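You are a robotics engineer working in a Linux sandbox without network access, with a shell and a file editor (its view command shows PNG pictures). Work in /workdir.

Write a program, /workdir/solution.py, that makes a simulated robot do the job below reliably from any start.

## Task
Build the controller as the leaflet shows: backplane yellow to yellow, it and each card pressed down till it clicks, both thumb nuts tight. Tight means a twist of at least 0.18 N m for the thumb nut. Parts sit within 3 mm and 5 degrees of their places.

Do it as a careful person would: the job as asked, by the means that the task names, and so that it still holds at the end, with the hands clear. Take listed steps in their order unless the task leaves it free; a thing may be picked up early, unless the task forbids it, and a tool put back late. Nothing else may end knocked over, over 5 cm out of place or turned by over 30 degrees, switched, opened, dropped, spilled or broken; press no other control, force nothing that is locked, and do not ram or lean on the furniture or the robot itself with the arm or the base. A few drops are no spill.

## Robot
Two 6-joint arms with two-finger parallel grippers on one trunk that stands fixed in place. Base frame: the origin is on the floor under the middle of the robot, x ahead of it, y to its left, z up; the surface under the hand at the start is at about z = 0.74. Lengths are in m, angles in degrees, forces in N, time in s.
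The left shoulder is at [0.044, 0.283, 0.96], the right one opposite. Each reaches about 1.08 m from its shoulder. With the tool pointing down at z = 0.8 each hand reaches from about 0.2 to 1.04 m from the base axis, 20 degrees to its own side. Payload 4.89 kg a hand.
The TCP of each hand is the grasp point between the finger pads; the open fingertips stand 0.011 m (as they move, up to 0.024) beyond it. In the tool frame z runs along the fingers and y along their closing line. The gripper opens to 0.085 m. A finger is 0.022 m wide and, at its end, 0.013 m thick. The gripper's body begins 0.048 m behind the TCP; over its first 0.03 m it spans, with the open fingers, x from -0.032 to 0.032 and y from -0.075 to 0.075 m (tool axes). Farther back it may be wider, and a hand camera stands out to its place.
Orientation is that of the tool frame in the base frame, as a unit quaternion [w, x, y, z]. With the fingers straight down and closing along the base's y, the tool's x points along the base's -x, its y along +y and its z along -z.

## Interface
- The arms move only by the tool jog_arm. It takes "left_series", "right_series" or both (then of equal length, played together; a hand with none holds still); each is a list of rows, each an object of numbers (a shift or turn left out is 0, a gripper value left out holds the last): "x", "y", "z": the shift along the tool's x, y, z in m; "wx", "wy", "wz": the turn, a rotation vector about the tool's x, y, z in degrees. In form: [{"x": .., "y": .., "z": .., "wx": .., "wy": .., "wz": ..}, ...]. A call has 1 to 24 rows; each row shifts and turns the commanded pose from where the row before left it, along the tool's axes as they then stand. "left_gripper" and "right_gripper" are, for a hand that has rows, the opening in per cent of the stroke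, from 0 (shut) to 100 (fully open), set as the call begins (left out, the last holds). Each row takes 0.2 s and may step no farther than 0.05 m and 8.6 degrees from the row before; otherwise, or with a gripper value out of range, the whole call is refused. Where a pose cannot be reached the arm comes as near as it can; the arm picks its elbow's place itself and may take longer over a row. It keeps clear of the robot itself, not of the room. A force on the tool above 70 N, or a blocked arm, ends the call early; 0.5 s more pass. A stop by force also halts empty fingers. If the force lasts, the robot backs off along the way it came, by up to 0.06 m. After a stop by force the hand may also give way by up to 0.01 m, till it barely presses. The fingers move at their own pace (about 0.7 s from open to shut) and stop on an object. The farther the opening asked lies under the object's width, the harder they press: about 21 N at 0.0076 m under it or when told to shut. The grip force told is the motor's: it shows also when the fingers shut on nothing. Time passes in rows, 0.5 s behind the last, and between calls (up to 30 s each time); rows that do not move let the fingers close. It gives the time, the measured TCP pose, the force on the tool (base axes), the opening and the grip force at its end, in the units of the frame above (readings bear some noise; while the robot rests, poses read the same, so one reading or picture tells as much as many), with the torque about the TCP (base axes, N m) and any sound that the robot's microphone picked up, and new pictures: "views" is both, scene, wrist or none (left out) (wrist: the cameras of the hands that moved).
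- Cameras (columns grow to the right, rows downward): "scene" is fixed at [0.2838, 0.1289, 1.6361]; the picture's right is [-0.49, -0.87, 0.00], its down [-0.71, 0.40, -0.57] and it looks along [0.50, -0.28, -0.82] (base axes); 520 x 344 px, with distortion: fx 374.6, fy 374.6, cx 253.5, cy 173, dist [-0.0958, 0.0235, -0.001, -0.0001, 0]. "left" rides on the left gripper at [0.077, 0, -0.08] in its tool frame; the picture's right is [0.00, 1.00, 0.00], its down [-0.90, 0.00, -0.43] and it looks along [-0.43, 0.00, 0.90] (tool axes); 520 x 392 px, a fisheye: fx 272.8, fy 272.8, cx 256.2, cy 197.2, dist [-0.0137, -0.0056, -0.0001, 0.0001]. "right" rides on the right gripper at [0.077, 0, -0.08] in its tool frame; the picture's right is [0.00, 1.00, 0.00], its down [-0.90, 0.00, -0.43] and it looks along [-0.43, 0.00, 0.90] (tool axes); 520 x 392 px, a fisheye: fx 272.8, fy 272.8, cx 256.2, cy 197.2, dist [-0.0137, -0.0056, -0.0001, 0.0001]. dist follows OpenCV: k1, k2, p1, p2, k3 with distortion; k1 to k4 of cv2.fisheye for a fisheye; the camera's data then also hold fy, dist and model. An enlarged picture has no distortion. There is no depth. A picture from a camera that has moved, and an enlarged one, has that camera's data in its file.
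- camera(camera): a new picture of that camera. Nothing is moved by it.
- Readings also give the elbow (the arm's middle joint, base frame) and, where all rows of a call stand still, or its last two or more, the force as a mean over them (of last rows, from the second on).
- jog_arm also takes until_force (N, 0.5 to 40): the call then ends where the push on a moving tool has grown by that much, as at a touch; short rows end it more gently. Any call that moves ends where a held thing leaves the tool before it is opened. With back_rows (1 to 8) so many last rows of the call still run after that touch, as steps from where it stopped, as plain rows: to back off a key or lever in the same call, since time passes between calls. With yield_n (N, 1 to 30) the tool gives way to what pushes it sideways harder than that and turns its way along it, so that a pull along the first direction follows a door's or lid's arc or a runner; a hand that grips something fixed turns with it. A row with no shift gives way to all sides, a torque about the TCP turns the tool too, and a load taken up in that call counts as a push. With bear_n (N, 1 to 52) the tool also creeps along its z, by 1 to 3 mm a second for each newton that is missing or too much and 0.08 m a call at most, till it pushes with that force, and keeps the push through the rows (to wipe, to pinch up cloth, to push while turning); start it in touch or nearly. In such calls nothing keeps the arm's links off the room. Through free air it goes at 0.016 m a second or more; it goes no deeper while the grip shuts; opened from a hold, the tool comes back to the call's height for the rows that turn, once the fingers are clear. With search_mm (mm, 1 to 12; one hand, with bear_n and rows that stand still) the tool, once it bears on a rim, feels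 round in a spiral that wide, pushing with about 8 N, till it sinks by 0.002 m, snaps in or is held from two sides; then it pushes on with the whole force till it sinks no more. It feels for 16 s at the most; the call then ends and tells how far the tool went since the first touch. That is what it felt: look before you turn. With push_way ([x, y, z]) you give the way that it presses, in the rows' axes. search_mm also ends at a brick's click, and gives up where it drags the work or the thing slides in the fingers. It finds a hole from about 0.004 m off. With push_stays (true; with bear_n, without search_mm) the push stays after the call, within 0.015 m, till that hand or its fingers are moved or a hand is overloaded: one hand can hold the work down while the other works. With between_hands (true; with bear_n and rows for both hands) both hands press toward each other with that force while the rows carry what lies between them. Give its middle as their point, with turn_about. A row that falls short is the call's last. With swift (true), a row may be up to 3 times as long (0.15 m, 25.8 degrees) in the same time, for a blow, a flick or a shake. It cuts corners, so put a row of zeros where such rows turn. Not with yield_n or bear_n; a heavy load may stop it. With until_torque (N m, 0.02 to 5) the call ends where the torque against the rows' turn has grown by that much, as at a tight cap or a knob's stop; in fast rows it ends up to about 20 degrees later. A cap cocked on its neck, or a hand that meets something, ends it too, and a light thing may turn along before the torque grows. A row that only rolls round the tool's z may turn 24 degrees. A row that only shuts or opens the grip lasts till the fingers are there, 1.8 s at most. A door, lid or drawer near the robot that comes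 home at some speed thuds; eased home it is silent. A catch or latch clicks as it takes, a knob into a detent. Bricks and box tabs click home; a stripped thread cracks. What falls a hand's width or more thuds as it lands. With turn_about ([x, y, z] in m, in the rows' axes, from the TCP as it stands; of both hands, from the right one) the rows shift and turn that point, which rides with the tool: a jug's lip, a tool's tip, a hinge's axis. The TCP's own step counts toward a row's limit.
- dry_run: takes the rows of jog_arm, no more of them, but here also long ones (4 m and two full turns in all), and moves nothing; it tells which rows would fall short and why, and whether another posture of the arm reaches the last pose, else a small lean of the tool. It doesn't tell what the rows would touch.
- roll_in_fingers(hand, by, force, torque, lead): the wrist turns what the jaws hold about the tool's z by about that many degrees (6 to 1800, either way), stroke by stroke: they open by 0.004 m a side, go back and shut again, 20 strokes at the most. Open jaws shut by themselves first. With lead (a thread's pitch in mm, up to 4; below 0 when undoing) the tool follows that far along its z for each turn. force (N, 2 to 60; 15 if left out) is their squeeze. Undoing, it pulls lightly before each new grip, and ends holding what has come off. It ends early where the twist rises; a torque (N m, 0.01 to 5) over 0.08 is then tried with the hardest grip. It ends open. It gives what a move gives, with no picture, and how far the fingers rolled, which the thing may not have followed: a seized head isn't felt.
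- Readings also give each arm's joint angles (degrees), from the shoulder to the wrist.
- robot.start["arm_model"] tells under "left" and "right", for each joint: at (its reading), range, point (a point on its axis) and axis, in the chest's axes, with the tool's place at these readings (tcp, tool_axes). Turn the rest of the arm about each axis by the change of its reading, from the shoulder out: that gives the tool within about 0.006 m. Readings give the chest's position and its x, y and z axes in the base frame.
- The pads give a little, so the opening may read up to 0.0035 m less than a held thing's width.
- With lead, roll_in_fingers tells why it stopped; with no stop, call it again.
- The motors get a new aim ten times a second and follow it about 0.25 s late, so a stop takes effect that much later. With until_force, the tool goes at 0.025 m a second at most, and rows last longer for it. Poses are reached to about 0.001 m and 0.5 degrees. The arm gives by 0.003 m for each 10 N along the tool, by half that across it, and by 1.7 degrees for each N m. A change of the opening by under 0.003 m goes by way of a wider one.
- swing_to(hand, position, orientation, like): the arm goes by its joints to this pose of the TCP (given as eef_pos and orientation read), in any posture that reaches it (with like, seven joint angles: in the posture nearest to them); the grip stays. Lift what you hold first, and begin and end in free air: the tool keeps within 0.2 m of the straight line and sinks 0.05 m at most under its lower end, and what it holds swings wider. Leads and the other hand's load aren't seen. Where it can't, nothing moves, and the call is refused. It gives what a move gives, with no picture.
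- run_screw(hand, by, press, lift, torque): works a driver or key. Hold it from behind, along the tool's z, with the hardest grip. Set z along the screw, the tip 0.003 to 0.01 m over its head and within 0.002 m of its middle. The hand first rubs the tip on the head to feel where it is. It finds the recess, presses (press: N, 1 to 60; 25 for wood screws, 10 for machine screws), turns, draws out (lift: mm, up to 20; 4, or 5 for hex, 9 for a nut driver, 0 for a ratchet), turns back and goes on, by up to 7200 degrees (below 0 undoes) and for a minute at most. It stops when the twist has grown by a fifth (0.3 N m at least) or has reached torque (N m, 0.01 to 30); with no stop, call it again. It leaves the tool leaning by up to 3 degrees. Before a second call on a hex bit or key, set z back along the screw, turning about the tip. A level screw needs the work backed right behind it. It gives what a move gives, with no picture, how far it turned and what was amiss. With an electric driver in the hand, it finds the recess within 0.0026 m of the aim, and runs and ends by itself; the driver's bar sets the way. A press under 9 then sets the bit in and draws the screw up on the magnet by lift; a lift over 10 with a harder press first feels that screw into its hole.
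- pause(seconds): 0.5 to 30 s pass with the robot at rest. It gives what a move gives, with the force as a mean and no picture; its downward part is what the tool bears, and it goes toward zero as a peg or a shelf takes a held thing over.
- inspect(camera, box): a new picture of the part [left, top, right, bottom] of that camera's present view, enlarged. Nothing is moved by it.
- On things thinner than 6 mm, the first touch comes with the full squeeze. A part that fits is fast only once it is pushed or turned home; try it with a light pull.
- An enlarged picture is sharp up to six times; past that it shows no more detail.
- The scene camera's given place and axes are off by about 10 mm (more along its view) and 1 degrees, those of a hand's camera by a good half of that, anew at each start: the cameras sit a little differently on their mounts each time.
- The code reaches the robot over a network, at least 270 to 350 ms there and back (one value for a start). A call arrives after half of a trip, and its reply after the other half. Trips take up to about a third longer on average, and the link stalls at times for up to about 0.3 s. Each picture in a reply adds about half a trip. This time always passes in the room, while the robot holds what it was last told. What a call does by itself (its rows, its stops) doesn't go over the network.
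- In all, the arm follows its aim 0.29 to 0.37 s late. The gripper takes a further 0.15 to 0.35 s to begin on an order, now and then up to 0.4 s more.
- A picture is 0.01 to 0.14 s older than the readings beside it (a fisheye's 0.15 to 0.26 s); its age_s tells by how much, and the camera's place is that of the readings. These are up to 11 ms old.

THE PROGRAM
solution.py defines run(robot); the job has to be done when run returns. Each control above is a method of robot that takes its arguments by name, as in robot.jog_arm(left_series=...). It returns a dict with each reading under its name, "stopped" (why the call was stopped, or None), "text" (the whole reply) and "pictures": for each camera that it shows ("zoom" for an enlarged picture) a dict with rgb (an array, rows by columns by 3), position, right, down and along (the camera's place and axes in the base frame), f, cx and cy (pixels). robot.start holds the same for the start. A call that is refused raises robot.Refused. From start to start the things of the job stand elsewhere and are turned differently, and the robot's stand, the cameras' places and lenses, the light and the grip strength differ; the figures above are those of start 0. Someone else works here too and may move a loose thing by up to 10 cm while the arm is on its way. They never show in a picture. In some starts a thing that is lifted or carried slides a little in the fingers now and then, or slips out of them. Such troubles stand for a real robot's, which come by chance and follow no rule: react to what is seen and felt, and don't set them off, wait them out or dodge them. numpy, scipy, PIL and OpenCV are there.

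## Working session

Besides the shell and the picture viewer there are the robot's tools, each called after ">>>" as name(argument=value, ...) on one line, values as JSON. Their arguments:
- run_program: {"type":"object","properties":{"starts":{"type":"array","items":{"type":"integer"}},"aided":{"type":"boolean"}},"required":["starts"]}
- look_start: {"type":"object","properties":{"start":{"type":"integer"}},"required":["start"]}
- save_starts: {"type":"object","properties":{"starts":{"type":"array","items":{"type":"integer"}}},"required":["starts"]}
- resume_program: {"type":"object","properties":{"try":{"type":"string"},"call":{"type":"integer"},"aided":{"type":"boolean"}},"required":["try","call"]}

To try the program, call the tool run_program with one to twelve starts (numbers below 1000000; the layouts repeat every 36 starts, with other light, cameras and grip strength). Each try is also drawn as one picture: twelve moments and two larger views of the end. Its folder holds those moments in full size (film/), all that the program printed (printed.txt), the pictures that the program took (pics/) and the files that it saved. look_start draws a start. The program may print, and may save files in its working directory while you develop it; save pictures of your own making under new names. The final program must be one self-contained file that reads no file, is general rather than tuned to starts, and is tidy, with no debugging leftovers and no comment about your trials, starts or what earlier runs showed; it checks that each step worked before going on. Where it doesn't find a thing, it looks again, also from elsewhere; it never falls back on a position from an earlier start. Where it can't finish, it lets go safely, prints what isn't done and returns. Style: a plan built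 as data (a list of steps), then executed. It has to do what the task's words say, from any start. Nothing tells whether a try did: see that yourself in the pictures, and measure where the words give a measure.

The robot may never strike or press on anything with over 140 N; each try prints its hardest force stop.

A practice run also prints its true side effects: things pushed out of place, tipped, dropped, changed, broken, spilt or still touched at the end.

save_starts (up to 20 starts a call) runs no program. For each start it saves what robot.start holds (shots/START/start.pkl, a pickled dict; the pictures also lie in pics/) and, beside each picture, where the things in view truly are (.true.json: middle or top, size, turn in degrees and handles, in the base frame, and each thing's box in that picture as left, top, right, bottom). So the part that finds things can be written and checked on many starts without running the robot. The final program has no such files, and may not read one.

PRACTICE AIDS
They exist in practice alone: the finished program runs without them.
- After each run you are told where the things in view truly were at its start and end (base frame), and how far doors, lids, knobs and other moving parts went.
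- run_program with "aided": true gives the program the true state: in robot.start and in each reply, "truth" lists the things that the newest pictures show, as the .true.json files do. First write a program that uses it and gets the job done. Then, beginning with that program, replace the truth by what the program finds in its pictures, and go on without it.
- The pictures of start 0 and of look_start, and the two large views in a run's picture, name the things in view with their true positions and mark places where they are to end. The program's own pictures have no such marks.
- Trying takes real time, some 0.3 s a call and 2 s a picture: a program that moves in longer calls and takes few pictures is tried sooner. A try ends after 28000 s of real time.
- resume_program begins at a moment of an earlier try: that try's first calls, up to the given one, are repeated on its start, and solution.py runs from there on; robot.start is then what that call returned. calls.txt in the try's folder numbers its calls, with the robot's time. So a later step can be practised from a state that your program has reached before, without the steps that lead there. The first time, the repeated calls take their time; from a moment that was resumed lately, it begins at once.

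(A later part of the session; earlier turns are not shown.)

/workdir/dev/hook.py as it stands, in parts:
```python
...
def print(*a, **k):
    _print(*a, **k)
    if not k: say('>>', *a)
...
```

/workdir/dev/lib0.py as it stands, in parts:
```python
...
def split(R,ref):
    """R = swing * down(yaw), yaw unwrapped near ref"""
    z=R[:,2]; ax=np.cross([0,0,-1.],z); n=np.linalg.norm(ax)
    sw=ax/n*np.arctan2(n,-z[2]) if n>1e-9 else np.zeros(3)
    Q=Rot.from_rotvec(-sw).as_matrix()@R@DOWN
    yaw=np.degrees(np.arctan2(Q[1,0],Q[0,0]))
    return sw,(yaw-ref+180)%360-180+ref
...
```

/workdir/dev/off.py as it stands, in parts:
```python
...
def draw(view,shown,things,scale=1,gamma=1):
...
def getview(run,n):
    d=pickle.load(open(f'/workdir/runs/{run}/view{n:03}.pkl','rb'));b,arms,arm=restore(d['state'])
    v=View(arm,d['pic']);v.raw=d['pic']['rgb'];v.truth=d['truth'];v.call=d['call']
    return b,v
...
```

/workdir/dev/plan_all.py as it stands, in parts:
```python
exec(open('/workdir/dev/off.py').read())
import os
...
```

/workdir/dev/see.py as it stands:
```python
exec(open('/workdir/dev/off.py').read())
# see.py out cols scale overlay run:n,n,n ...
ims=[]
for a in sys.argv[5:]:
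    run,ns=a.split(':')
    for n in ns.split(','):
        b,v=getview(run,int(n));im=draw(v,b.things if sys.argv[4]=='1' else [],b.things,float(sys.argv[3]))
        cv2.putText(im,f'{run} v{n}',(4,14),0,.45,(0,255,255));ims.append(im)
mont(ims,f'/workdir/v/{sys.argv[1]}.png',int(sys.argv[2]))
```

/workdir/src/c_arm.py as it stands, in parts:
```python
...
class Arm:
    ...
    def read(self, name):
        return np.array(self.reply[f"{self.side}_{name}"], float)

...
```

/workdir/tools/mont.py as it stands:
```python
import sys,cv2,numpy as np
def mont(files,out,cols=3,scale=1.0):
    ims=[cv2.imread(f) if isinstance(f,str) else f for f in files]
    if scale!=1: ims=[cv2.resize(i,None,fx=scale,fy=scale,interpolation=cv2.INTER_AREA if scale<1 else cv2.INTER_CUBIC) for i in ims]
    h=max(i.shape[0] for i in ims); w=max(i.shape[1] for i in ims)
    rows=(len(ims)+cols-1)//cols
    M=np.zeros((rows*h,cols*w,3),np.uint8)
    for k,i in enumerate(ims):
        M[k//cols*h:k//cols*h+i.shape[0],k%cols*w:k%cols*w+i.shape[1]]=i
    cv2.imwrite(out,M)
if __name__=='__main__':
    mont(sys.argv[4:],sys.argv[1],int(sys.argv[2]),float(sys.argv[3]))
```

>>> run_program(starts=[3,4,5,6,8,9,11,12,13,14,15,16], aided=true)

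```text
start 3: the program ran to its end; ended at 252 s after 84 calls; force stops 0; side effects: none; picture: runs/025_start3/film.png
truly, at the start (base frame, m): card cage middle [0.894, -0.214, 0.799], turned -93.0 degrees; fan cassette middle [0.91, -0.505, 0.792], turned -90.0 degrees; air filter middle [0.91, -0.455, 0.792], turned -90.0 degrees; retaining bar middle [0.741, -0.222, 0.745], turned 107.0 degrees; backplane middle [0.758, -0.489, 0.746], turned -81.0 degrees; red plug-in card middle [0.79, 0.029, 0.788], turned -90.0 degrees; blue plug-in card middle [0.79, 0.134, 0.788], turned -90.0 degrees; white plug-in card middle [0.79, -0.036, 0.788], turned -90.0 degrees; green plug-in card middle [0.79, 0.1, 0.788], turned -90.0 degrees; green plug-in card middle [0.79, -0.002, 0.788], turned -90.0 degrees; yellow plug-in card middle [0.79, 0.064, 0.788], turned -90.0 degrees; thumb nut middle [0.905, 0.122, 0.747], turned -175.0 degrees; thumb nut middle [0.933, 0.196, 0.747], turned -121.0 degrees
truly, at the end (base frame, m): card cage middle [0.877, -0.213, 0.799], turned -93.0 degrees; fan cassette middle [0.91, -0.505, 0.792], turned -90.0 degrees; air filter middle [0.91, -0.455, 0.792], turned -90.0 degrees; retaining bar middle [0.741, -0.222, 0.745], turned 107.0 degrees; backplane middle [0.758, -0.486, 0.746], turned -82.0 degrees; red plug-in card middle [0.79, 0.029, 0.788], turned -90.0 degrees; blue plug-in card middle [0.79, 0.134, 0.788], turned -90.0 degrees; white plug-in card middle [0.79, -0.036, 0.788], turned -90.0 degrees; green plug-in card middle [0.79, 0.1, 0.788], turned -90.0 degrees; green plug-in card middle [0.79, -0.002, 0.788], turned -90.0 degrees; yellow plug-in card middle [0.79, 0.064, 0.788], turned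 -90.0 degrees; thumb nut middle [0.713, 0.203, 0.747], turned -135.0 degrees; thumb nut middle [0.696, -0.266, 0.747], turned -162.0 degrees; short blue capsule middle [0.784, 0.75, 0.825], turned -180.0 degrees
the right arm was held up (stopped in row 11 (right hand): the held thing left the tool; the commanded pose is now the measured one); trying again
Stopped: the right arm was held up (stopped in row 11 (right hand): the held thing left the tool; the commanded pose is now the measured one).
Not done: backplane, red card, blue card, white card, green card, green card, yellow card, air filter, fan cassette, retaining bar, thumb nut, thumb nut

start 4: the program ran to its end; ended at 1296 s after 472 calls; force stops 0; side effects: none; picture: runs/025_start4/film.png
truly, at the start (base frame, m): card cage middle [0.698, -0.233, 0.799], turned 98.0 degrees; fan cassette middle [0.86, -0.455, 0.792], turned -90.0 degrees; air filter middle [0.86, -0.405, 0.792], turned -90.0 degrees; retaining bar middle [0.86, -0.141, 0.745], turned -114.0 degrees; backplane middle [0.683, -0.544, 0.746], turned -31.0 degrees; red plug-in card middle [0.74, 0.079, 0.788], turned -90.0 degrees; blue plug-in card middle [0.74, 0.184, 0.788], turned -90.0 degrees; white plug-in card middle [0.74, 0.014, 0.788], turned -90.0 degrees; green plug-in card middle [0.74, 0.15, 0.788], turned -90.0 degrees; green plug-in card middle [0.74, 0.048, 0.788], turned -90.0 degrees; yellow plug-in card middle [0.74, 0.114, 0.788], turned -90.0 degrees; thumb nut middle [1.009, -0.069, 0.747], turned -154.0 degrees; thumb nut middle [1.006, -0.242, 0.747], turned 142.0 degrees
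truly, at the end (base frame, m): card cage middle [0.697, -0.234, 0.799], turned 98.0 degrees; fan cassette middle [0.687, -0.157, 0.795], turned 98.0 degrees; air filter middle [0.683, -0.131, 0.795], turned 98.0 degrees; retaining bar middle [0.696, -0.234, 0.847], turned 98.0 degrees; backplane middle [0.701, -0.261, 0.757], turned 98.0 degrees; red plug-in card middle [0.71, -0.328, 0.799], turned 98.0 degrees; blue plug-in card middle [0.707, -0.303, 0.799], turned 98.0 degrees; white plug-in card middle [0.703, -0.275, 0.799], turned 98.0 degrees; green plug-in card middle [0.699, -0.247, 0.799], turned 98.0 degrees; green plug-in card middle [0.695, -0.22, 0.799], turned 98.0 degrees; yellow plug-in card middle [0.691, -0.19, 0.799], turned 98.0 degrees; thumb nut middle [0.714, -0.356, 0.859], turned 101.0 degrees; thumb nut middle [0.895, -0.275, 0.747], turned 173.0 degrees; short blue capsule middle [0.734, 0.8, 0.825], turned 180.0 degrees
the right arm was held up (stopped in row 7 (right hand): the held thing left the tool; the commanded pose is now the measured one); trying again
Stopped: the right arm was held up (stopped in row 7 (right hand): the held thing left the tool; the commanded pose is now the measured one).
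Not done: thumb nut

start 5: the program ran to its end; ended at 728 s after 296 calls; force stops 0; side effects: cc filter on the floor; picture: runs/025_start5/film.png
truly, at the start (base frame, m): card cage middle [0.726, -0.148, 0.799], turned -102.0 degrees; fan cassette middle [0.86, -0.405, 0.792], turned -90.0 degrees; air filter middle [0.86, -0.355, 0.792], turned -90.0 degrees; retaining bar middle [0.893, -0.1, 0.745], turned 96.0 degrees; backplane middle [0.697, -0.446, 0.746], turned -64.0 degrees; red plug-in card middle [0.74, 0.129, 0.788], turned -90.0 degrees; blue plug-in card middle [0.74, 0.234, 0.788], turned -90.0 degrees; white plug-in card middle [0.74, 0.064, 0.788], turned -90.0 degrees; green plug-in card middle [0.74, 0.2, 0.788], turned -90.0 degrees; green plug-in card middle [0.74, 0.098, 0.788], turned -90.0 degrees; yellow plug-in card middle [0.74, 0.164, 0.788], turned -90.0 degrees; thumb nut middle [0.939, 0.246, 0.747], turned -172.0 degrees; thumb nut middle [0.901, -0.279, 0.747], turned 177.0 degrees
truly, at the end (base frame, m): card cage middle [0.726, -0.147, 0.799], turned -102.0 degrees; fan cassette middle [0.86, -0.405, 0.792], turned -90.0 degrees; air filter middle [0.403, -0.417, 0.004], turned -171.0 degrees; retaining bar middle [0.893, -0.1, 0.745], turned 96.0 degrees; backplane middle [0.731, -0.12, 0.757], turned -102.0 degrees; red plug-in card middle [0.745, -0.054, 0.799], turned -102.0 degrees; blue plug-in card middle [0.74, -0.079, 0.799], turned -102.0 degrees; white plug-in card middle [0.734, -0.106, 0.799], turned -102.0 degrees; green plug-in card middle [0.723, -0.161, 0.799], turned -102.0 degrees; green plug-in card middle [0.728, -0.134, 0.799], turned -102.0 degrees; yellow plug-in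 card middle [0.716, -0.191, 0.799], turned -102.0 degrees; thumb nut middle [0.939, 0.246, 0.747], turned -172.0 degrees; thumb nut middle [0.901, -0.279, 0.747], turned 177.0 degrees
the cage lay elsewhere; trying again
Stopped: the cage lay elsewhere.
Not done: air filter, fan cassette, retaining bar, thumb nut, thumb nut

start 6: the program ran to its end; ended at 358 s after 154 calls; force stops 0; side effects: none; picture: runs/025_start6/film.png
truly, at the start (base frame, m): card cage middle [0.774, -0.271, 0.799], turned -90.0 degrees; fan cassette middle [0.86, -0.555, 0.792], turned -90.0 degrees; air filter middle [0.86, -0.505, 0.792], turned -90.0 degrees; retaining bar middle [0.931, -0.31, 0.745], turned 114.0 degrees; backplane middle [0.695, -0.54, 0.746], turned 113.0 degrees; red plug-in card middle [0.74, -0.021, 0.788], turned -90.0 degrees; blue plug-in card middle [0.74, 0.084, 0.788], turned -90.0 degrees; white plug-in card middle [0.74, -0.086, 0.788], turned -90.0 degrees; green plug-in card middle [0.74, 0.05, 0.788], turned -90.0 degrees; green plug-in card middle [0.74, -0.052, 0.788], turned -90.0 degrees; yellow plug-in card middle [0.74, 0.014, 0.788], turned -90.0 degrees; thumb nut middle [0.643, -0.013, 0.747], turned 0.0 degrees; thumb nut middle [0.908, -0.114, 0.747], turned -80.0 degrees
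truly, at the end (base frame, m): card cage middle [0.774, -0.27, 0.799], turned -90.0 degrees; fan cassette middle [0.86, -0.555, 0.792], turned -90.0 degrees; air filter middle [0.86, -0.505, 0.792], turned -90.0 degrees; retaining bar middle [0.931, -0.31, 0.745], turned 114.0 degrees; backplane middle [0.774, -0.242, 0.757], turned -90.0 degrees; red plug-in card middle [0.774, -0.174, 0.799], turned -90.0 degrees; blue plug-in card middle [0.774, -0.2, 0.799], turned -90.0 degrees; white plug-in card middle [0.74, -0.086, 0.788], turned -90.0 degrees; green plug-in card middle [0.74, 0.05, 0.788], turned -90.0 degrees; green plug-in card middle [0.74, -0.052, 0.788], turned -90.0 degrees; yellow plug-in card middle [0.74, 0.014, 0.788], turned -90.0 degrees; thumb nut middle [0.643, -0.013, 0.747], turned 0.0 degrees; thumb nut middle [0.908, -0.114, 0.747], turned -80.0 degrees; short blue capsule middle [0.734, 0.7, 0.825], turned -180.0 degrees
the right arm was held up (stopped in row 8 (right hand): the held thing left the tool; the commanded pose is now the measured one); trying again
Stopped: the right arm was held up (stopped in row 8 (right hand): the held thing left the tool; the commanded pose is now the measured one).
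Not done: white card, green card, green card, yellow card, air filter, fan cassette, retaining bar, thumb nut, thumb nut

start 8: the program ran to its end; ended at 1003 s after 418 calls; force stops 0; side effects: none; picture: runs/025_start8/film.png
truly, at the start (base frame, m): card cage middle [0.906, -0.193, 0.799], turned -176.0 degrees; fan cassette middle [0.91, -0.455, 0.792], turned -90.0 degrees; air filter middle [0.91, -0.405, 0.792], turned -90.0 degrees; retaining bar middle [0.692, -0.21, 0.745], turned -101.0 degrees; backplane middle [0.735, -0.441, 0.746], turned -158.0 degrees; red plug-in card middle [0.79, 0.079, 0.788], turned -90.0 degrees; blue plug-in card middle [0.79, 0.184, 0.788], turned -90.0 degrees; white plug-in card middle [0.79, 0.014, 0.788], turned -90.0 degrees; green plug-in card middle [0.79, 0.15, 0.788], turned -90.0 degrees; green plug-in card middle [0.79, 0.048, 0.788], turned -90.0 degrees; yellow plug-in card middle [0.79, 0.114, 0.788], turned -90.0 degrees; thumb nut middle [0.683, 0.166, 0.747], turned -151.0 degrees; thumb nut middle [0.903, 0.257, 0.747], turned -73.0 degrees
truly, at the end (base frame, m): card cage middle [0.805, -0.212, 0.799], turned -177.0 degrees; fan cassette middle [0.91, -0.455, 0.792], turned -90.0 degrees; air filter middle [0.91, -0.405, 0.792], turned -90.0 degrees; retaining bar middle [0.838, -0.57, 0.745], turned -180.0 degrees; backplane middle [0.833, -0.21, 0.757], turned -177.0 degrees; red plug-in card middle [0.9, -0.206, 0.799], turned -177.0 degrees; blue plug-in card middle [0.874, -0.208, 0.799], turned -177.0 degrees; white plug-in card middle [0.847, -0.209, 0.799], turned -177.0 degrees; green plug-in card middle [0.819, -0.211, 0.799], turned -177.0 degrees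; green plug-in card middle [0.791, -0.213, 0.799], turned -177.0 degrees; yellow plug-in card middle [0.76, -0.215, 0.799], turned -177.0 degrees; thumb nut middle [0.683, 0.166, 0.747], turned -151.0 degrees; thumb nut middle [0.903, 0.257, 0.747], turned -73.0 degrees
the cage lay elsewhere; trying again
the cage lay elsewhere; trying again
the cage lay elsewhere; trying again
the cage lay elsewhere; trying again
the cage lay elsewhere; trying again
the cage lay elsewhere; trying again
Not done: air filter, fan cassette, retaining bar, thumb nut, thumb nut

start 9: the program ran to its end; ended at 1454 s after 477 calls; force stops 0; side effects: none; picture: runs/025_start9/film.png
truly, at the start (base frame, m): card cage middle [0.822, -0.287, 0.799], turned -84.0 degrees; fan cassette middle [0.96, -0.555, 0.792], turned -90.0 degrees; air filter middle [0.96, -0.505, 0.792], turned -90.0 degrees; retaining bar middle [0.966, -0.218, 0.745], turned -75.0 degrees; backplane middle [0.825, -0.677, 0.746], turned -14.0 degrees; red plug-in card middle [0.84, -0.021, 0.788], turned -90.0 degrees; blue plug-in card middle [0.84, 0.084, 0.788], turned -90.0 degrees; white plug-in card middle [0.84, -0.086, 0.788], turned -90.0 degrees; green plug-in card middle [0.84, 0.05, 0.788], turned -90.0 degrees; green plug-in card middle [0.84, -0.052, 0.788], turned -90.0 degrees; yellow plug-in card middle [0.84, 0.014, 0.788], turned -90.0 degrees; thumb nut middle [0.734, 0.04, 0.747], turned -47.0 degrees; thumb nut middle [0.836, 0.16, 0.747], turned 114.0 degrees
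truly, at the end (base frame, m): card cage middle [0.804, -0.285, 0.799], turned -84.0 degrees; fan cassette middle [0.813, -0.363, 0.795], turned -84.0 degrees; air filter middle [0.816, -0.388, 0.795], turned -84.0 degrees; retaining bar middle [0.804, -0.285, 0.847], turned -84.0 degrees; backplane middle [0.801, -0.257, 0.757], turned -84.0 degrees; red plug-in card middle [0.794, -0.191, 0.799], turned -84.0 degrees; blue plug-in card middle [0.797, -0.216, 0.799], turned -84.0 degrees; white plug-in card middle [0.8, -0.243, 0.799], turned -84.0 degrees; green plug-in card middle [0.803, -0.271, 0.799], turned -84.0 degrees; green plug-in card middle [0.806, -0.299, 0.799], turned -84.0 degrees; yellow plug-in card middle [0.809, -0.329, 0.799], turned -83.0 degrees; thumb nut middle [0.818, -0.408, 0.859], turned 86.0 degrees; thumb nut middle [0.791, -0.162, 0.859], turned -54.0 degrees; short blue capsule middle [0.834, 0.7, 0.825], turned -180.0 degrees
The controller is built.

start 11: the program ran to its end; ended at 106 s after 35 calls; force stops 0; side effects: none; picture: runs/025_start11/film.png
truly, at the start (base frame, m): card cage middle [0.698, -0.216, 0.799], turned -83.0 degrees; fan cassette middle [0.86, -0.505, 0.792], turned -90.0 degrees; air filter middle [0.86, -0.455, 0.792], turned -90.0 degrees; retaining bar middle [0.899, -0.294, 0.745], turned 116.0 degrees; backplane middle [0.657, -0.476, 0.746], turned 85.0 degrees; red plug-in card middle [0.74, 0.029, 0.788], turned -90.0 degrees; blue plug-in card middle [0.74, 0.134, 0.788], turned -90.0 degrees; white plug-in card middle [0.74, -0.036, 0.788], turned -90.0 degrees; green plug-in card middle [0.74, 0.1, 0.788], turned -90.0 degrees; green plug-in card middle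 [0.74, -0.002, 0.788], turned -90.0 degrees; yellow plug-in card middle [0.74, 0.064, 0.788], turned -90.0 degrees; thumb nut middle [0.857, 0.191, 0.747], turned 159.0 degrees; thumb nut middle [0.878, -0.095, 0.747], turned -123.0 degrees
truly, at the end (base frame, m): card cage middle [0.698, -0.216, 0.799], turned -83.0 degrees; fan cassette middle [0.86, -0.505, 0.792], turned -90.0 degrees; air filter middle [0.86, -0.455, 0.792], turned -90.0 degrees; retaining bar middle [0.899, -0.294, 0.745], turned 116.0 degrees; backplane middle [0.658, -0.475, 0.746], turned 85.0 degrees; red plug-in card middle [0.74, 0.029, 0.788], turned -90.0 degrees; blue plug-in card middle [0.74, 0.134, 0.788], turned -90.0 degrees; white plug-in card middle [0.74, -0.036, 0.788], turned -90.0 degrees; green plug-in card middle [0.74, 0.1, 0.788], turned -90.0 degrees; green plug-in card middle [0.74, -0.002, 0.788], turned -90.0 degrees; yellow plug-in card middle [0.74, 0.064, 0.788], turned -90.0 degrees; thumb nut middle [0.857, 0.191, 0.747], turned 159.0 degrees; thumb nut middle [0.878, -0.095, 0.747], turned -123.0 degrees; short blue capsule middle [0.734, 0.75, 0.825], turned 180.0 degrees
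the right arm was held up (stopped in row 11 (right hand): the held thing left the tool; the commanded pose is now the measured one); trying again
Stopped: the right arm was held up (stopped in row 11 (right hand): the held thing left the tool; the commanded pose is now the measured one).
Not done: backplane, red card, blue card, white card, green card, green card, yellow card, air filter, fan cassette, retaining bar, thumb nut, thumb nut

start 12: the program ran to its end; ended at 817 s after 362 calls; force stops 0; side effects: none; picture: runs/025_start12/film.png
truly, at the start (base frame, m): card cage middle [0.79, -0.281, 0.799], turned 93.0 degrees; fan cassette middle [0.96, -0.505, 0.792], turned -90.0 degrees; air filter middle [0.96, -0.455, 0.792], turned -90.0 degrees; retaining bar middle [0.96, -0.147, 0.745], turned 97.0 degrees; backplane middle [0.788, -0.526, 0.746], turned 19.0 degrees; red plug-in card middle [0.84, 0.029, 0.788], turned -90.0 degrees; blue plug-in card middle [0.84, 0.134, 0.788], turned -90.0 degrees; white plug-in card middle [0.84, -0.036, 0.788], turned -90.0 degrees; green plug-in card middle [0.84, 0.1, 0.788], turned -90.0 degrees; green plug-in card middle [0.84, -0.002, 0.788], turned -90.0 degrees; yellow plug-in card middle [0.84, 0.064, 0.788], turned -90.0 degrees; thumb nut middle [1.018, -0.053, 0.747], turned 3.0 degrees; thumb nut middle [0.726, 0.177, 0.747], turned 119.0 degrees
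truly, at the end (base frame, m): card cage middle [0.771, -0.282, 0.799], turned 93.0 degrees; fan cassette middle [0.96, -0.505, 0.792], turned -90.0 degrees; air filter middle [0.96, -0.455, 0.792], turned -90.0 degrees; retaining bar middle [0.941, -0.15, 0.745], turned 97.0 degrees; backplane middle [0.772, -0.31, 0.757], turned 93.0 degrees; red plug-in card middle [0.776, -0.377, 0.799], turned 93.0 degrees; blue plug-in card middle [0.774, -0.351, 0.799], turned 93.0 degrees; white plug-in card middle [0.773, -0.324, 0.799], turned 93.0 degrees; green plug-in card middle [0.771, -0.296, 0.799], turned 93.0 degrees; green plug-in card middle [0.77, -0.268, 0.799], turned 93.0 degrees; yellow plug-in card middle [0.835, 0.016, 0.765], turned -161.0 degrees; thumb nut middle [0.913, -0.355, 0.747], turned -116.0 degrees; thumb nut middle [0.726, 0.177, 0.747], turned 119.0 degrees
the right arm was held up (stopped in row 9 (right hand): the held thing left the tool; the commanded pose is now the measured one); trying again
Stopped: the right arm was held up (stopped in row 9 (right hand): the held thing left the tool; the commanded pose is now the measured one).
Not done: yellow card, air filter, fan cassette, retaining bar, thumb nut, thumb nut

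start 13: the program ran to its end; ended at 953 s after 338 calls; force stops 0; side effects: none; picture: runs/025_start13/film.png
truly, at the start (base frame, m): card cage middle [0.789, -0.138, 0.799], turned -76.0 degrees; fan cassette middle [0.91, -0.405, 0.792], turned -90.0 degrees; air filter middle [0.91, -0.355, 0.792], turned -90.0 degrees; retaining bar middle [0.96, -0.074, 0.745], turned -90.0 degrees; backplane middle [0.821, -0.518, 0.746], turned -162.0 degrees; red plug-in card middle [0.79, 0.129, 0.788], turned -90.0 degrees; blue plug-in card middle [0.79, 0.234, 0.788], turned -90.0 degrees; white plug-in card middle [0.79, 0.064, 0.788], turned -90.0 degrees; green plug-in card middle [0.79, 0.2, 0.788], turned -90.0 degrees; green plug-in card middle [0.79, 0.098, 0.788], turned -90.0 degrees; yellow plug-in card middle [0.79, 0.164, 0.788], turned -90.0 degrees; thumb nut middle [0.668, 0.062, 0.747], turned -113.0 degrees; thumb nut middle [0.642, -0.006, 0.747], turned 134.0 degrees
truly, at the end (base frame, m): card cage middle [0.788, -0.136, 0.799], turned -76.0 degrees; fan cassette middle [0.807, -0.212, 0.795], turned -76.0 degrees; air filter middle [0.813, -0.237, 0.795], turned -76.0 degrees; retaining bar middle [0.96, -0.074, 0.745], turned -90.0 degrees; backplane middle [0.781, -0.109, 0.757], turned -76.0 degrees; red plug-in card middle [0.765, -0.044, 0.799], turned -76.0 degrees; blue plug-in card middle [0.771, -0.068, 0.799], turned -76.0 degrees; white plug-in card middle [0.778, -0.095, 0.799], turned -76.0 degrees; green plug-in card middle [0.785, -0.122, 0.799], turned -76.0 degrees; green plug-in card middle [0.791, -0.15, 0.799], turned -76.0 degrees; yellow plug-in card middle [0.798, -0.179, 0.799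], turned -76.0 degrees; thumb nut middle [0.668, 0.062, 0.747], turned -113.0 degrees; thumb nut middle [0.642, -0.006, 0.747], turned 134.0 degrees
the retaining bar is out of reach; trying again
the retaining bar is out of reach; trying again
the retaining bar is out of reach; trying again
the retaining bar is out of reach; trying again
the retaining bar is out of reach; trying again
the retaining bar is out of reach; trying again
Not done: retaining bar, thumb nut, thumb nut

start 14: the program ran to its end; ended at 1232 s after 546 calls; force stops 0; side effects: none; picture: runs/025_start14/film.png
truly, at the start (base frame, m): card cage middle [0.821, -0.241, 0.799], turned -76.0 degrees; fan cassette middle [0.91, -0.505, 0.792], turned -90.0 degrees; air filter middle [0.91, -0.455, 0.792], turned -90.0 degrees; retaining bar middle [1.01, -0.252, 0.745], turned 98.0 degrees; backplane middle [0.733, -0.515, 0.746], turned 14.0 degrees; red plug-in card middle [0.79, 0.029, 0.788], turned -90.0 degrees; blue plug-in card middle [0.79, 0.134, 0.788], turned -90.0 degrees; white plug-in card middle [0.79, -0.036, 0.788], turned -90.0 degrees; green plug-in card middle [0.79, 0.1, 0.788], turned -90.0 degrees; green plug-in card middle [0.79, -0.002, 0.788], turned -90.0 degrees; yellow plug-in card middle [0.79, 0.064, 0.788], turned -90.0 degrees; thumb nut middle [0.683, -0.187, 0.747], turned 79.0 degrees; thumb nut middle [0.675, 0.154, 0.747], turned 146.0 degrees
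truly, at the end (base frame, m): card cage middle [0.763, -0.239, 0.799], turned -77.0 degrees; fan cassette middle [0.91, -0.505, 0.792], turned -90.0 degrees; air filter middle [0.793, -0.345, 0.82], turned -73.0 degrees; retaining bar middle [0.953, -0.26, 0.745], turned 98.0 degrees; backplane middle [0.756, -0.211, 0.757], turned -77.0 degrees; red plug-in card middle [0.741, -0.146, 0.799], turned -77.0 degrees; blue plug-in card middle [0.747, -0.171, 0.799], turned -77.0 degrees; white plug-in card middle [0.753, -0.198, 0.799], turned -77.0 degrees; green plug-in card middle [0.76, -0.225, 0.799], turned -77.0 degrees; green plug-in card middle [0.766, -0.252, 0.799], turned -77.0 degrees; yellow plug-in card middle [0.773, -0.282, 0.799], turned -77.0 degrees; thumb nut middle [0.693, 0.222, 0.747], turned 101.0 degrees; thumb nut middle [0.675, 0.154, 0.747], turned 146.0 degrees; short blue capsule middle [0.784, 0.75, 0.825], turned 180.0 degrees
the air filter doesn't go in; trying again
Stopped: the air filter doesn't go in.
Not done: air filter, fan cassette, retaining bar, thumb nut, thumb nut

start 15: the program ran to its end; ended at 174 s after 64 calls; force stops 0; side effects: none; picture: runs/025_start15/film.png
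truly, at the start (base frame, m): card cage middle [0.81, -0.102, 0.799], turned -77.0 degrees; fan cassette middle [0.91, -0.405, 0.792], turned -90.0 degrees; air filter middle [0.91, -0.355, 0.792], turned -90.0 degrees; retaining bar middle [0.934, -0.195, 0.745], turned -90.0 degrees; backplane middle [0.719, -0.413, 0.746], turned 108.0 degrees; red plug-in card middle [0.79, 0.129, 0.788], turned -90.0 degrees; blue plug-in card middle [0.79, 0.234, 0.788], turned -90.0 degrees; white plug-in card middle [0.79, 0.064, 0.788], turned -90.0 degrees; green plug-in card middle [0.79, 0.2, 0.788], turned -90.0 degrees; green plug-in card middle [0.79, 0.098, 0.788], turned -90.0 degrees; yellow plug-in card middle [0.79, 0.164, 0.788], turned -90.0 degrees; thumb nut middle [0.977, -0.153, 0.747], turned -77.0 degrees; thumb nut middle [0.671, -0.13, 0.747], turned 3.0 degrees
truly, at the end (base frame, m): card cage middle [0.791, -0.102, 0.799], turned -77.0 degrees; fan cassette middle [0.91, -0.405, 0.792], turned -90.0 degrees; air filter middle [0.91, -0.355, 0.792], turned -90.0 degrees; retaining bar middle [0.841, -0.553, 0.745], turned -160.0 degrees; backplane middle [0.719, -0.413, 0.746], turned 108.0 degrees; red plug-in card middle [0.79, 0.129, 0.788], turned -90.0 degrees; blue plug-in card middle [0.79, 0.234, 0.788], turned -90.0 degrees; white plug-in card middle [0.79, 0.064, 0.788], turned -90.0 degrees; green plug-in card middle [0.79, 0.2, 0.788], turned -90.0 degrees; green plug-in card middle [0.79, 0.098, 0.788], turned -90.0 degrees; yellow plug-in card middle [0.79, 0.164, 0.788], turned -90.0 degrees; thumb nut middle [0.989, -0.415, 0.747], turned 128.0 degrees; thumb nut middle [0.671, -0.13, 0.747], turned 3.0 degrees; leaflet middle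 [1.133, -0.049, 0.873], turned -89.0 degrees
the right arm was held up (stopped in row 7 (right hand): the held thing left the tool; the commanded pose is now the measured one); trying again
Stopped: the right arm was held up (stopped in row 7 (right hand): the held thing left the tool; the commanded pose is now the measured one).
Not done: backplane, red card, blue card, white card, green card, green card, yellow card, air filter, fan cassette, retaining bar, thumb nut, thumb nut

start 16: the program ran to its end; ended at 308 s after 77 calls; force stops 0; side effects: none; picture: runs/025_start16/film.png
truly, at the start (base frame, m): card cage middle [0.719, -0.212, 0.799], turned -81.0 degrees; fan cassette middle [0.86, -0.505, 0.792], turned -90.0 degrees; air filter middle [0.86, -0.455, 0.792], turned -90.0 degrees; retaining bar middle [0.862, -0.274, 0.745], turned 86.0 degrees; backplane middle [0.708, -0.612, 0.746], turned -69.0 degrees; red plug-in card middle [0.74, 0.029, 0.788], turned -90.0 degrees; blue plug-in card middle [0.74, 0.134, 0.788], turned -90.0 degrees; white plug-in card middle [0.74, -0.036, 0.788], turned -90.0 degrees; green plug-in card middle [0.74, 0.1, 0.788], turned -90.0 degrees; green plug-in card middle [0.74, -0.002, 0.788], turned -90.0 degrees; yellow plug-in card middle [0.74, 0.064, 0.788], turned -90.0 degrees; thumb nut middle [0.836, -0.065, 0.747], turned -34.0 degrees; thumb nut middle [0.904, 0.018, 0.747], turned 11.0 degrees
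truly, at the end (base frame, m): card cage middle [0.719, -0.212, 0.799], turned -81.0 degrees; fan cassette middle [0.86, -0.505, 0.792], turned -90.0 degrees; air filter middle [0.86, -0.455, 0.792], turned -90.0 degrees; retaining bar middle [0.862, -0.274, 0.745], turned 86.0 degrees; backplane middle [0.715, -0.184, 0.757], turned -81.0 degrees; red plug-in card middle [0.74, 0.029, 0.788], turned -90.0 degrees; blue plug-in card middle [0.74, 0.134, 0.788], turned -90.0 degrees; white plug-in card middle [0.74, -0.036, 0.788], turned -90.0 degrees; green plug-in card middle [0.74, 0.1, 0.788], turned -90.0 degrees; green plug-in card middle [0.74, -0.002, 0.788], turned -90.0 degrees; yellow plug-in card middle [0.74, 0.064, 0.788], turned -90.0 degrees; thumb nut middle [0.836, -0.065, 0.747], turned -34.0 degrees; thumb nut middle [0.696, 0.222, 0.747], turned 31.0 degrees; short blue capsule middle [0.734, 0.75, 0.825], turned 180.0 degrees
the fingers don't get around the red card; trying again
the red card is out of reach; trying again
the red card is out of reach; trying again
the red card is out of reach; trying again
the red card is out of reach; trying again
the red card is out of reach; trying again
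Not done: red card, blue card, white card, green card, green card, yellow card, air filter, fan cassette, retaining bar, thumb nut, thumb nut
```

```bash
cd /workdir; for s in 3 4 6 11 12 15; do echo "--- $s"; grep -B2 -A4 "left the tool; the commanded pose is now the measured one$" runs/025_start$s/log.txt | grep -v ">>" | cut -c1-200; done; echo; echo '--- 5'; tail -22 runs/025_start5/log.txt | cut -c1-160; grep -c pop runs/025*/log.txt | tr '\n' ' '
```

```text
--- 3
[72 230s v14]   fit backplane  [ 0.8 -0.3 -2.4 -0.   0.1  0. ] sup 0.92 col 0.97 err [ 1.4  0.8 -2.8] yaw -0.1 tilt 0
[75 237s v14]   grip 0 Ft [ 1.1 -0.3 -0. ] M [ 3.6 -3.5  0. ] w 38.5
[76 240s v14]    ! stopped in row 11 (right hand): the held thing left the tool; the commanded pose is now the measured one
[76 240s v14] END [ 755.7 -488.8  849.1] 0.1 ['backplane']
[81 252s v14] TRUTH [('backplane', [0.758, -0.486, 0.746], -82.0, 0)]
--- 4
[460 1272s v67]   fit thumb nut  [ 0.9  0.2 -0.1  0.   0.  -0. ] sup 0.83 col 0.97 err [ 0.8 -0.  -0.3] yaw 39.0 tilt 0
[463 1280s v67]   grip 0 Ft [0.3 0.  0.9] M [ 3.  3. -2.] w 26.3
[465 1284s v67]    ! stopped in row 7 (right hand): the held thing left the tool; the commanded pose is now the measured one
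[465 1284s v67] END [ 875.7 -300.5  903.7] 0.1 ['thumb nut']
[469 1295s v67] TRUTH [('thumb nut', [0.714, -0.356, 0.859], 101.0, 0), ('thumb nut', [0.895, -0.275, 0.747], 173.0, 180)]
--- 6
[142 336s v25]   fit white card  [-0.6 -1.1  0.5  0.1  0.8 -0.3] sup 0.84 col 0.26 err [0.3 0.7 0.8] yaw 0.0 tilt 1
[145 343s v25]   grip 0 Ft [-0.   0.6 -0.2] M [-0. -2. -1.] w 12.0
[146 346s v25]    ! stopped in row 8 (right hand): the held thing left the tool; the commanded pose is now the measured one
[146 346s v25] END [739.6 -85.  902.1] 0.2 ['white card']
[151 357s v25] TRUTH [('white plug-in card', [0.74, -0.086, 0.788], -90.0, 2)]
--- 11
[22 76s v7]   fit backplane  [-0.6  0.3  0.3 -0.  -0.2 -0.2] sup 0.83 col 0.74 err [ 0.   1.7 -0.1] yaw -0.3 tilt 0
[25 84s v7]   grip 0 Ft [ 0.  -0.6 -3.1] M [-19.5  -4.2   1. ] w 38.5
[26 88s v7]    ! stopped in row 11 (right hand): the held thing left the tool; the commanded pose is now the measured one
[26 88s v7] END [ 657.2 -474.3  861.2] 0.3 ['backplane']
[32 105s v7] TRUTH [('backplane', [0.658, -0.475, 0.746], 85.0, 0)]
--- 12
[349 789s v50]   fit yellow card  [-0.8  0.   0.4 -0.1  0.6  0.3] sup 0.87 col 0.98 err [0.5 2.4 0.7] yaw 0.4 tilt 1
[352 796s v50]   grip 0 Ft [-0.4 -0.5 -0.1] M [1.6 2.  2.3] w 12.1
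[355 803s v50]    ! heard: thud stopped in row 9 (right hand): the held thing left the tool; the commanded pose is now the measured one
[355 803s v50] END [819.1 -24.8 978.9] 0.0 ['yellow card']
[359 816s v50] TRUTH [('yellow plug-in card', [0.835, 0.016, 0.765], -161.0, 72)]
--- 15
[52 152s v12]   fit thumb nut  [ 1.2 -2.2  0.2  0.  -0.   0. ] sup 0.81 col 0.92 err [ 1.7  1.4 -0. ] yaw 77.0 tilt 0
[55 159s v12]   grip 0 Ft [ 0.3 -0.   0.1] M [-1.8  0.6 -1.6] w 26.7
[57 164s v12]    ! stopped in row 7 (right hand): the held thing left the tool; the commanded pose is now the measured one
[57 164s v12] END [ 974.1 -152.4  907.5] 0.1 ['thumb nut']
[61 174s v12] TRUTH [('thumb nut', [0.989, -0.415, 0.747], 128.0, 180), ('thumb nut', [0.671, -0.13, 0.747], 3.0, 0)]

--- 5
[259 644s v43]   ease False Ft [ 1.2  0.5 -3.5] M [ 0.3 -1.   3. ] w 12.1
[259 644s v43]   down at 1.7
[260 646s v43]    ! heard: pop
[260 646s v43]   grip 13.2 Ft [0.1 0.4 0.3] M [1.  3.9 0.8] w 13.3
[265 658s v44]   fit cage  [ 1.5  1.3 -0.3  0.  -0.1  0.2] sup 0.82 col 1.00 err [-2.2 -2.2 -0.1] yaw 0.2 tilt 0
[268 666s v45]   fit green card  [-1.  -0.4  0.   0.  -0.1  0. ] sup 0.83 col 0.99 err [-2.2 -0.8 -1.2] yaw 0.2 tilt 1
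[271 672s v45]    ! heard: snap
[271 672s v45]   touch 7.2 short F [ 0.  -0.3  0.4]
[271 672s v45]   ease False Ft [-0.1 -0.3 -0.4] M [ 2.7 -1.6  2. ] w 0.0
[271 672s v45]   down at 1.4
[272 674s v45] == carry air filter right lean 0 from [ 858. -354.] to [ 702. -251.]
[275 679s v46]   fit cassette stand  [ 2.3  0.7  1.7 -0.2 -0.2 -0.1] sup 0.93 col 0.82 err [ -1.6  23.5 -30.8] yaw 0.0 tilt 0
[278 686s v47]   fit air filter  [-0.3  1.1  0.8 -0.1  0.1 -0. ] sup 0.95 col 0.93 err [-0.5 -1.4  0.5] yaw 0.0 tilt 0
[281 693s v47]   grip 0 Ft [ 0.  -0.1 -0.8] M [1. 2. 1.] w 8.1
[285 701s v48]   fit cage  [-2.6 -1.4 -0.7 -0.2  0.2 -0. ] sup 0.80 col 0.00 err [-3.   0.3 -0.4] yaw 0.2 tilt 0
[289 711s v50]   found cage [ 720.6 -148.5  740. ]
[289 711s v50] >> the cage lay elsewhere; trying again
[289 711s v50] END [ 663.9  -79.3 1030.1] 8.1 ['air filter']
[291 721s v50]    ! heard: thud, thud, thud
[293 727s v50] TRUTH [('air filter', [0.403, -0.417, 0.004], -171.0, 90)]
[293 727s v50] >> Stopped: the cage lay elsewhere.
[293 727s v50] >> Not done: air filter, fan cassette, retaining bar, thumb nut, thumb nut
runs/025_start11/log.txt:0 runs/025_start12/log.txt:5 runs/025_start13/log.txt:6 runs/025_start14/log.txt:7 runs/025_start15/log.txt:0 runs/025_start16/log.txt:0 runs/025_start3/log.txt:0 runs/025_start4/log.txt:4 runs/025_start5/log.txt:5 runs/025_start6/log.txt:1 runs/025_start8/log.txt:8 runs/025_start9/log.txt:5 
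```

```bash
cd /workdir
python3 - <<'E'
import re,glob
for f in sorted(glob.glob('/workdir/runs/025*/log.txt')):
    L=open(f).read().split('\n');out=[]
    for i,l in enumerate(L):
        if '==' in l: name=l.split()[5]
        if 'grip 13.2' in l:
            pre=[x for x in L[i-4:i] if 'ease' in x]
            out.append(f"{name[0]}{'POP' if 'pop' in L[i-1] else '-'}")
    print(f[-18:-8],*out)
E
tail -14 runs/025_start16/log.txt | head -6| cut -c1-150; grep -A24 "== carry air" runs/025_start14/log.txt | cut -c1-150; python3 dev/see.py a 3 0.9 1 025_start5:48 025_start8:50 025_start16:15 025_start14:66,67,70; ls runs/025_start14/view* | tail -1;ls runs/025_start16/view* | tail -1
```

```text
25_start11
25_start12 r- bPOP wPOP gPOP g-
25_start13 rPOP bPOP wPOP gPOP gPOP yPOP
25_start14 r- bPOP wPOP gPOP gPOP yPOP
25_start15
25_start16
025_start3
025_start4 r- bPOP w- gPOP gPOP yPOP
025_start5 r- bPOP w- gPOP gPOP yPOP
025_start6 r- bPOP
025_start8 rPOP bPOP wPOP gPOP g- yPOP
025_start9 r- bPOP wPOP gPOP gPOP yPOP
[60 167s v11]   ease False Ft [ 2.1  3.2 -2.7] M [ 20.9  -3.6 -11. ] w 38.5
[60 167s v11]   down at 0.8
[61 169s v11]   grip 43 Ft [ 0.6  0.6 -0.1] M [-2.5  2.6 -1. ] w 42.8
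[62 171s v11] == carry red card right lean 0 from [740.  31.] to [ 706. -115.]
[65 176s v12]   fit card rack  [-7.2  0.7 -0.3 -0.1  0.2  0.1] sup 0.74 col 0.75 
[68 184s v13]   fit red card  [ 5.1 -2.3  0.  -0.  -0.7 -0.5] sup 0.29 col 0.99 err [-1.8  4.4  0.3] yaw -0.2 tilt 1
[457 1059s v66] == carry air filter right lean 0 from [ 911. -455.] to [ 785. -340.]
[460 1063s v67]   fit cassette stand  [ 0.4  0.7 -0.4  0.1 -0.1  0.4] sup 0.79 col 0.60 err [  1.2  24.9 -32.9] yaw 0.2 tilt 0
[463 1072s v68]   fit air filter  [ 1.4 -0.6 -0.5 -0.1 -0.1  0.1] sup 0.89 col 0.97 err [ 0.7 -1.6 -0.8] yaw 0.2 tilt 0
[466 1079s v68]   grip 0 Ft [-0.   0.5 -0.1] M [5. 2. 4.] w 7.9
[470 1086s v69]   fit cage  [ 0.1  0.8  0.7 -0.   0.2 -0. ] sup 0.67 col 0.33 err [-1.1 -0.1  1. ] yaw 0.4 tilt 0
[473 1097s v70]   fit cage  [ 2.6  0.7  0.8 -0.   0.   0. ] sup 0.68 col 0.00 err [ 0.2 -2.3  1. ] yaw 0.4 tilt 0
[473 1097s v70]   fit air filter HELD [-0.1  2.1 -1.1  0.6  0.   0.1] sup 0.91 col 0.94 err [ 3.5 -2.5 -2.4] yaw 0.5 tilt 0
[475 1103s v70]   touch 3.3 short F [ 0.2 -0.2  0.5]
[480 1112s v70]   ease False Ft [ 0.1 -0.1 -8.5] M [ 3.8 14.3  0. ] w 7.9
[480 1112s v70]   down at 50.2
[483 1115s v71]   fit cage  [-2.1  0.3  0.5  0.  -0.   0.1] sup 0.65 col 0.00 err [-0.1 -0.1  0.7] yaw 0.6 tilt 0
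[483 1115s v71]   fit air filter HELD [ 0.   1.  -0.4  0.4  0.   0. ] sup 0.92 col 0.96 err [ 4.1  0.8 -2.7] yaw 0.5 tilt 0
[485 1121s v71]   touch 5.4 short F [0.3 0.3 0.2]
[489 1128s v71]   ease False Ft [ 1.5  0.8 -8.6] M [-6.8 24.1  1.9] w 7.9
[489 1128s v71]   down at 51.7
[492 1132s v72]   fit cage  [ 0.6 -0.7  1.  -0.  -0.  -0. ] sup 0.67 col 0.00 err [-0.6 -0.8  1.3] yaw 0.5 tilt 0
[492 1132s v72]   fit air filter HELD [-0.1  0.3 -0.1  0.2  0.1  0. ] sup 0.90 col 0.95 err [ 3.5 -0.1 -2.7] yaw 0.6 tilt 1
[494 1138s v72]   touch 4.1 short F [ 0.1  0.5 -0.1]
[501 1151s v72]   ease False Ft [-0.2  0.4 -8.3] M [-1.4  5.8  2. ] w 7.9
[501 1151s v72]   down at 48.2
[504 1154s v73]   fit cage  [-0.8  0.2  0.1 -0.   0.  -0. ] sup 0.68 col 0.00 err [-0.6 -0.   0.4] yaw 0.5 tilt 0
[504 1154s v73]   fit air filter HELD [-0.   0.5 -0.2  0.1  0.   0. ] sup 0.92 col 0.94 err [ 4.1  1.2 -3.6] yaw 0.6 tilt 1
[506 1160s v73]   touch 2.9 short F [-0.9 -0.8  0.3]
[513 1173s v73]   ease False Ft [-0.1 -0.7 -8.4] M [ 0.2  8.2 -5. ] w 7.9
[513 1173s v73]   down at 47.0
runs/025_start14/view075.pkl
runs/025_start16/view013.pklTraceback (most recent call last):
  File "/workdir/dev/see.py", line 7, in <module>
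    b,v=getview(run,int(n));im=draw(v,b.things if sys.argv[4]=='1' else [],b.things,float(sys.argv[3]))
        ~~~~~~~^^^^^^^^^^^^
  File "<string>", line 59, in getview
FileNotFoundError: [Errno 2] No such file or directory: '/workdir/runs/025_start16/view015.pkl'
```

```bash
cd /workdir && cat > dev/see.py <<'E'
exec(open('/workdir/dev/off.py').read())
# see.py out cols scale overlay run:n,n,n ...   (overlay 2: state of the NEXT view, i.e. after the fit)
ims=[]
for a in sys.argv[5:]:
    run,ns=a.split(':')
    for n in ns.split(','):
        b,v=getview(run,int(n));im=draw(v,b.things if sys.argv[4]=='1' else [],b.things,float(sys.argv[3]))
        cv2.putText(im,f'{run} v{n}',(4,14),0,.45,(0,255,255));ims.append(im)
mont(ims,f'/workdir/v/{sys.argv[1]}.png',int(sys.argv[2]))
E
python3 dev/see.py a 3 1 1 025_start5:48 025_start16:12,13 025_start14:70,72 025_start8:50
```

```text
(no output)
```

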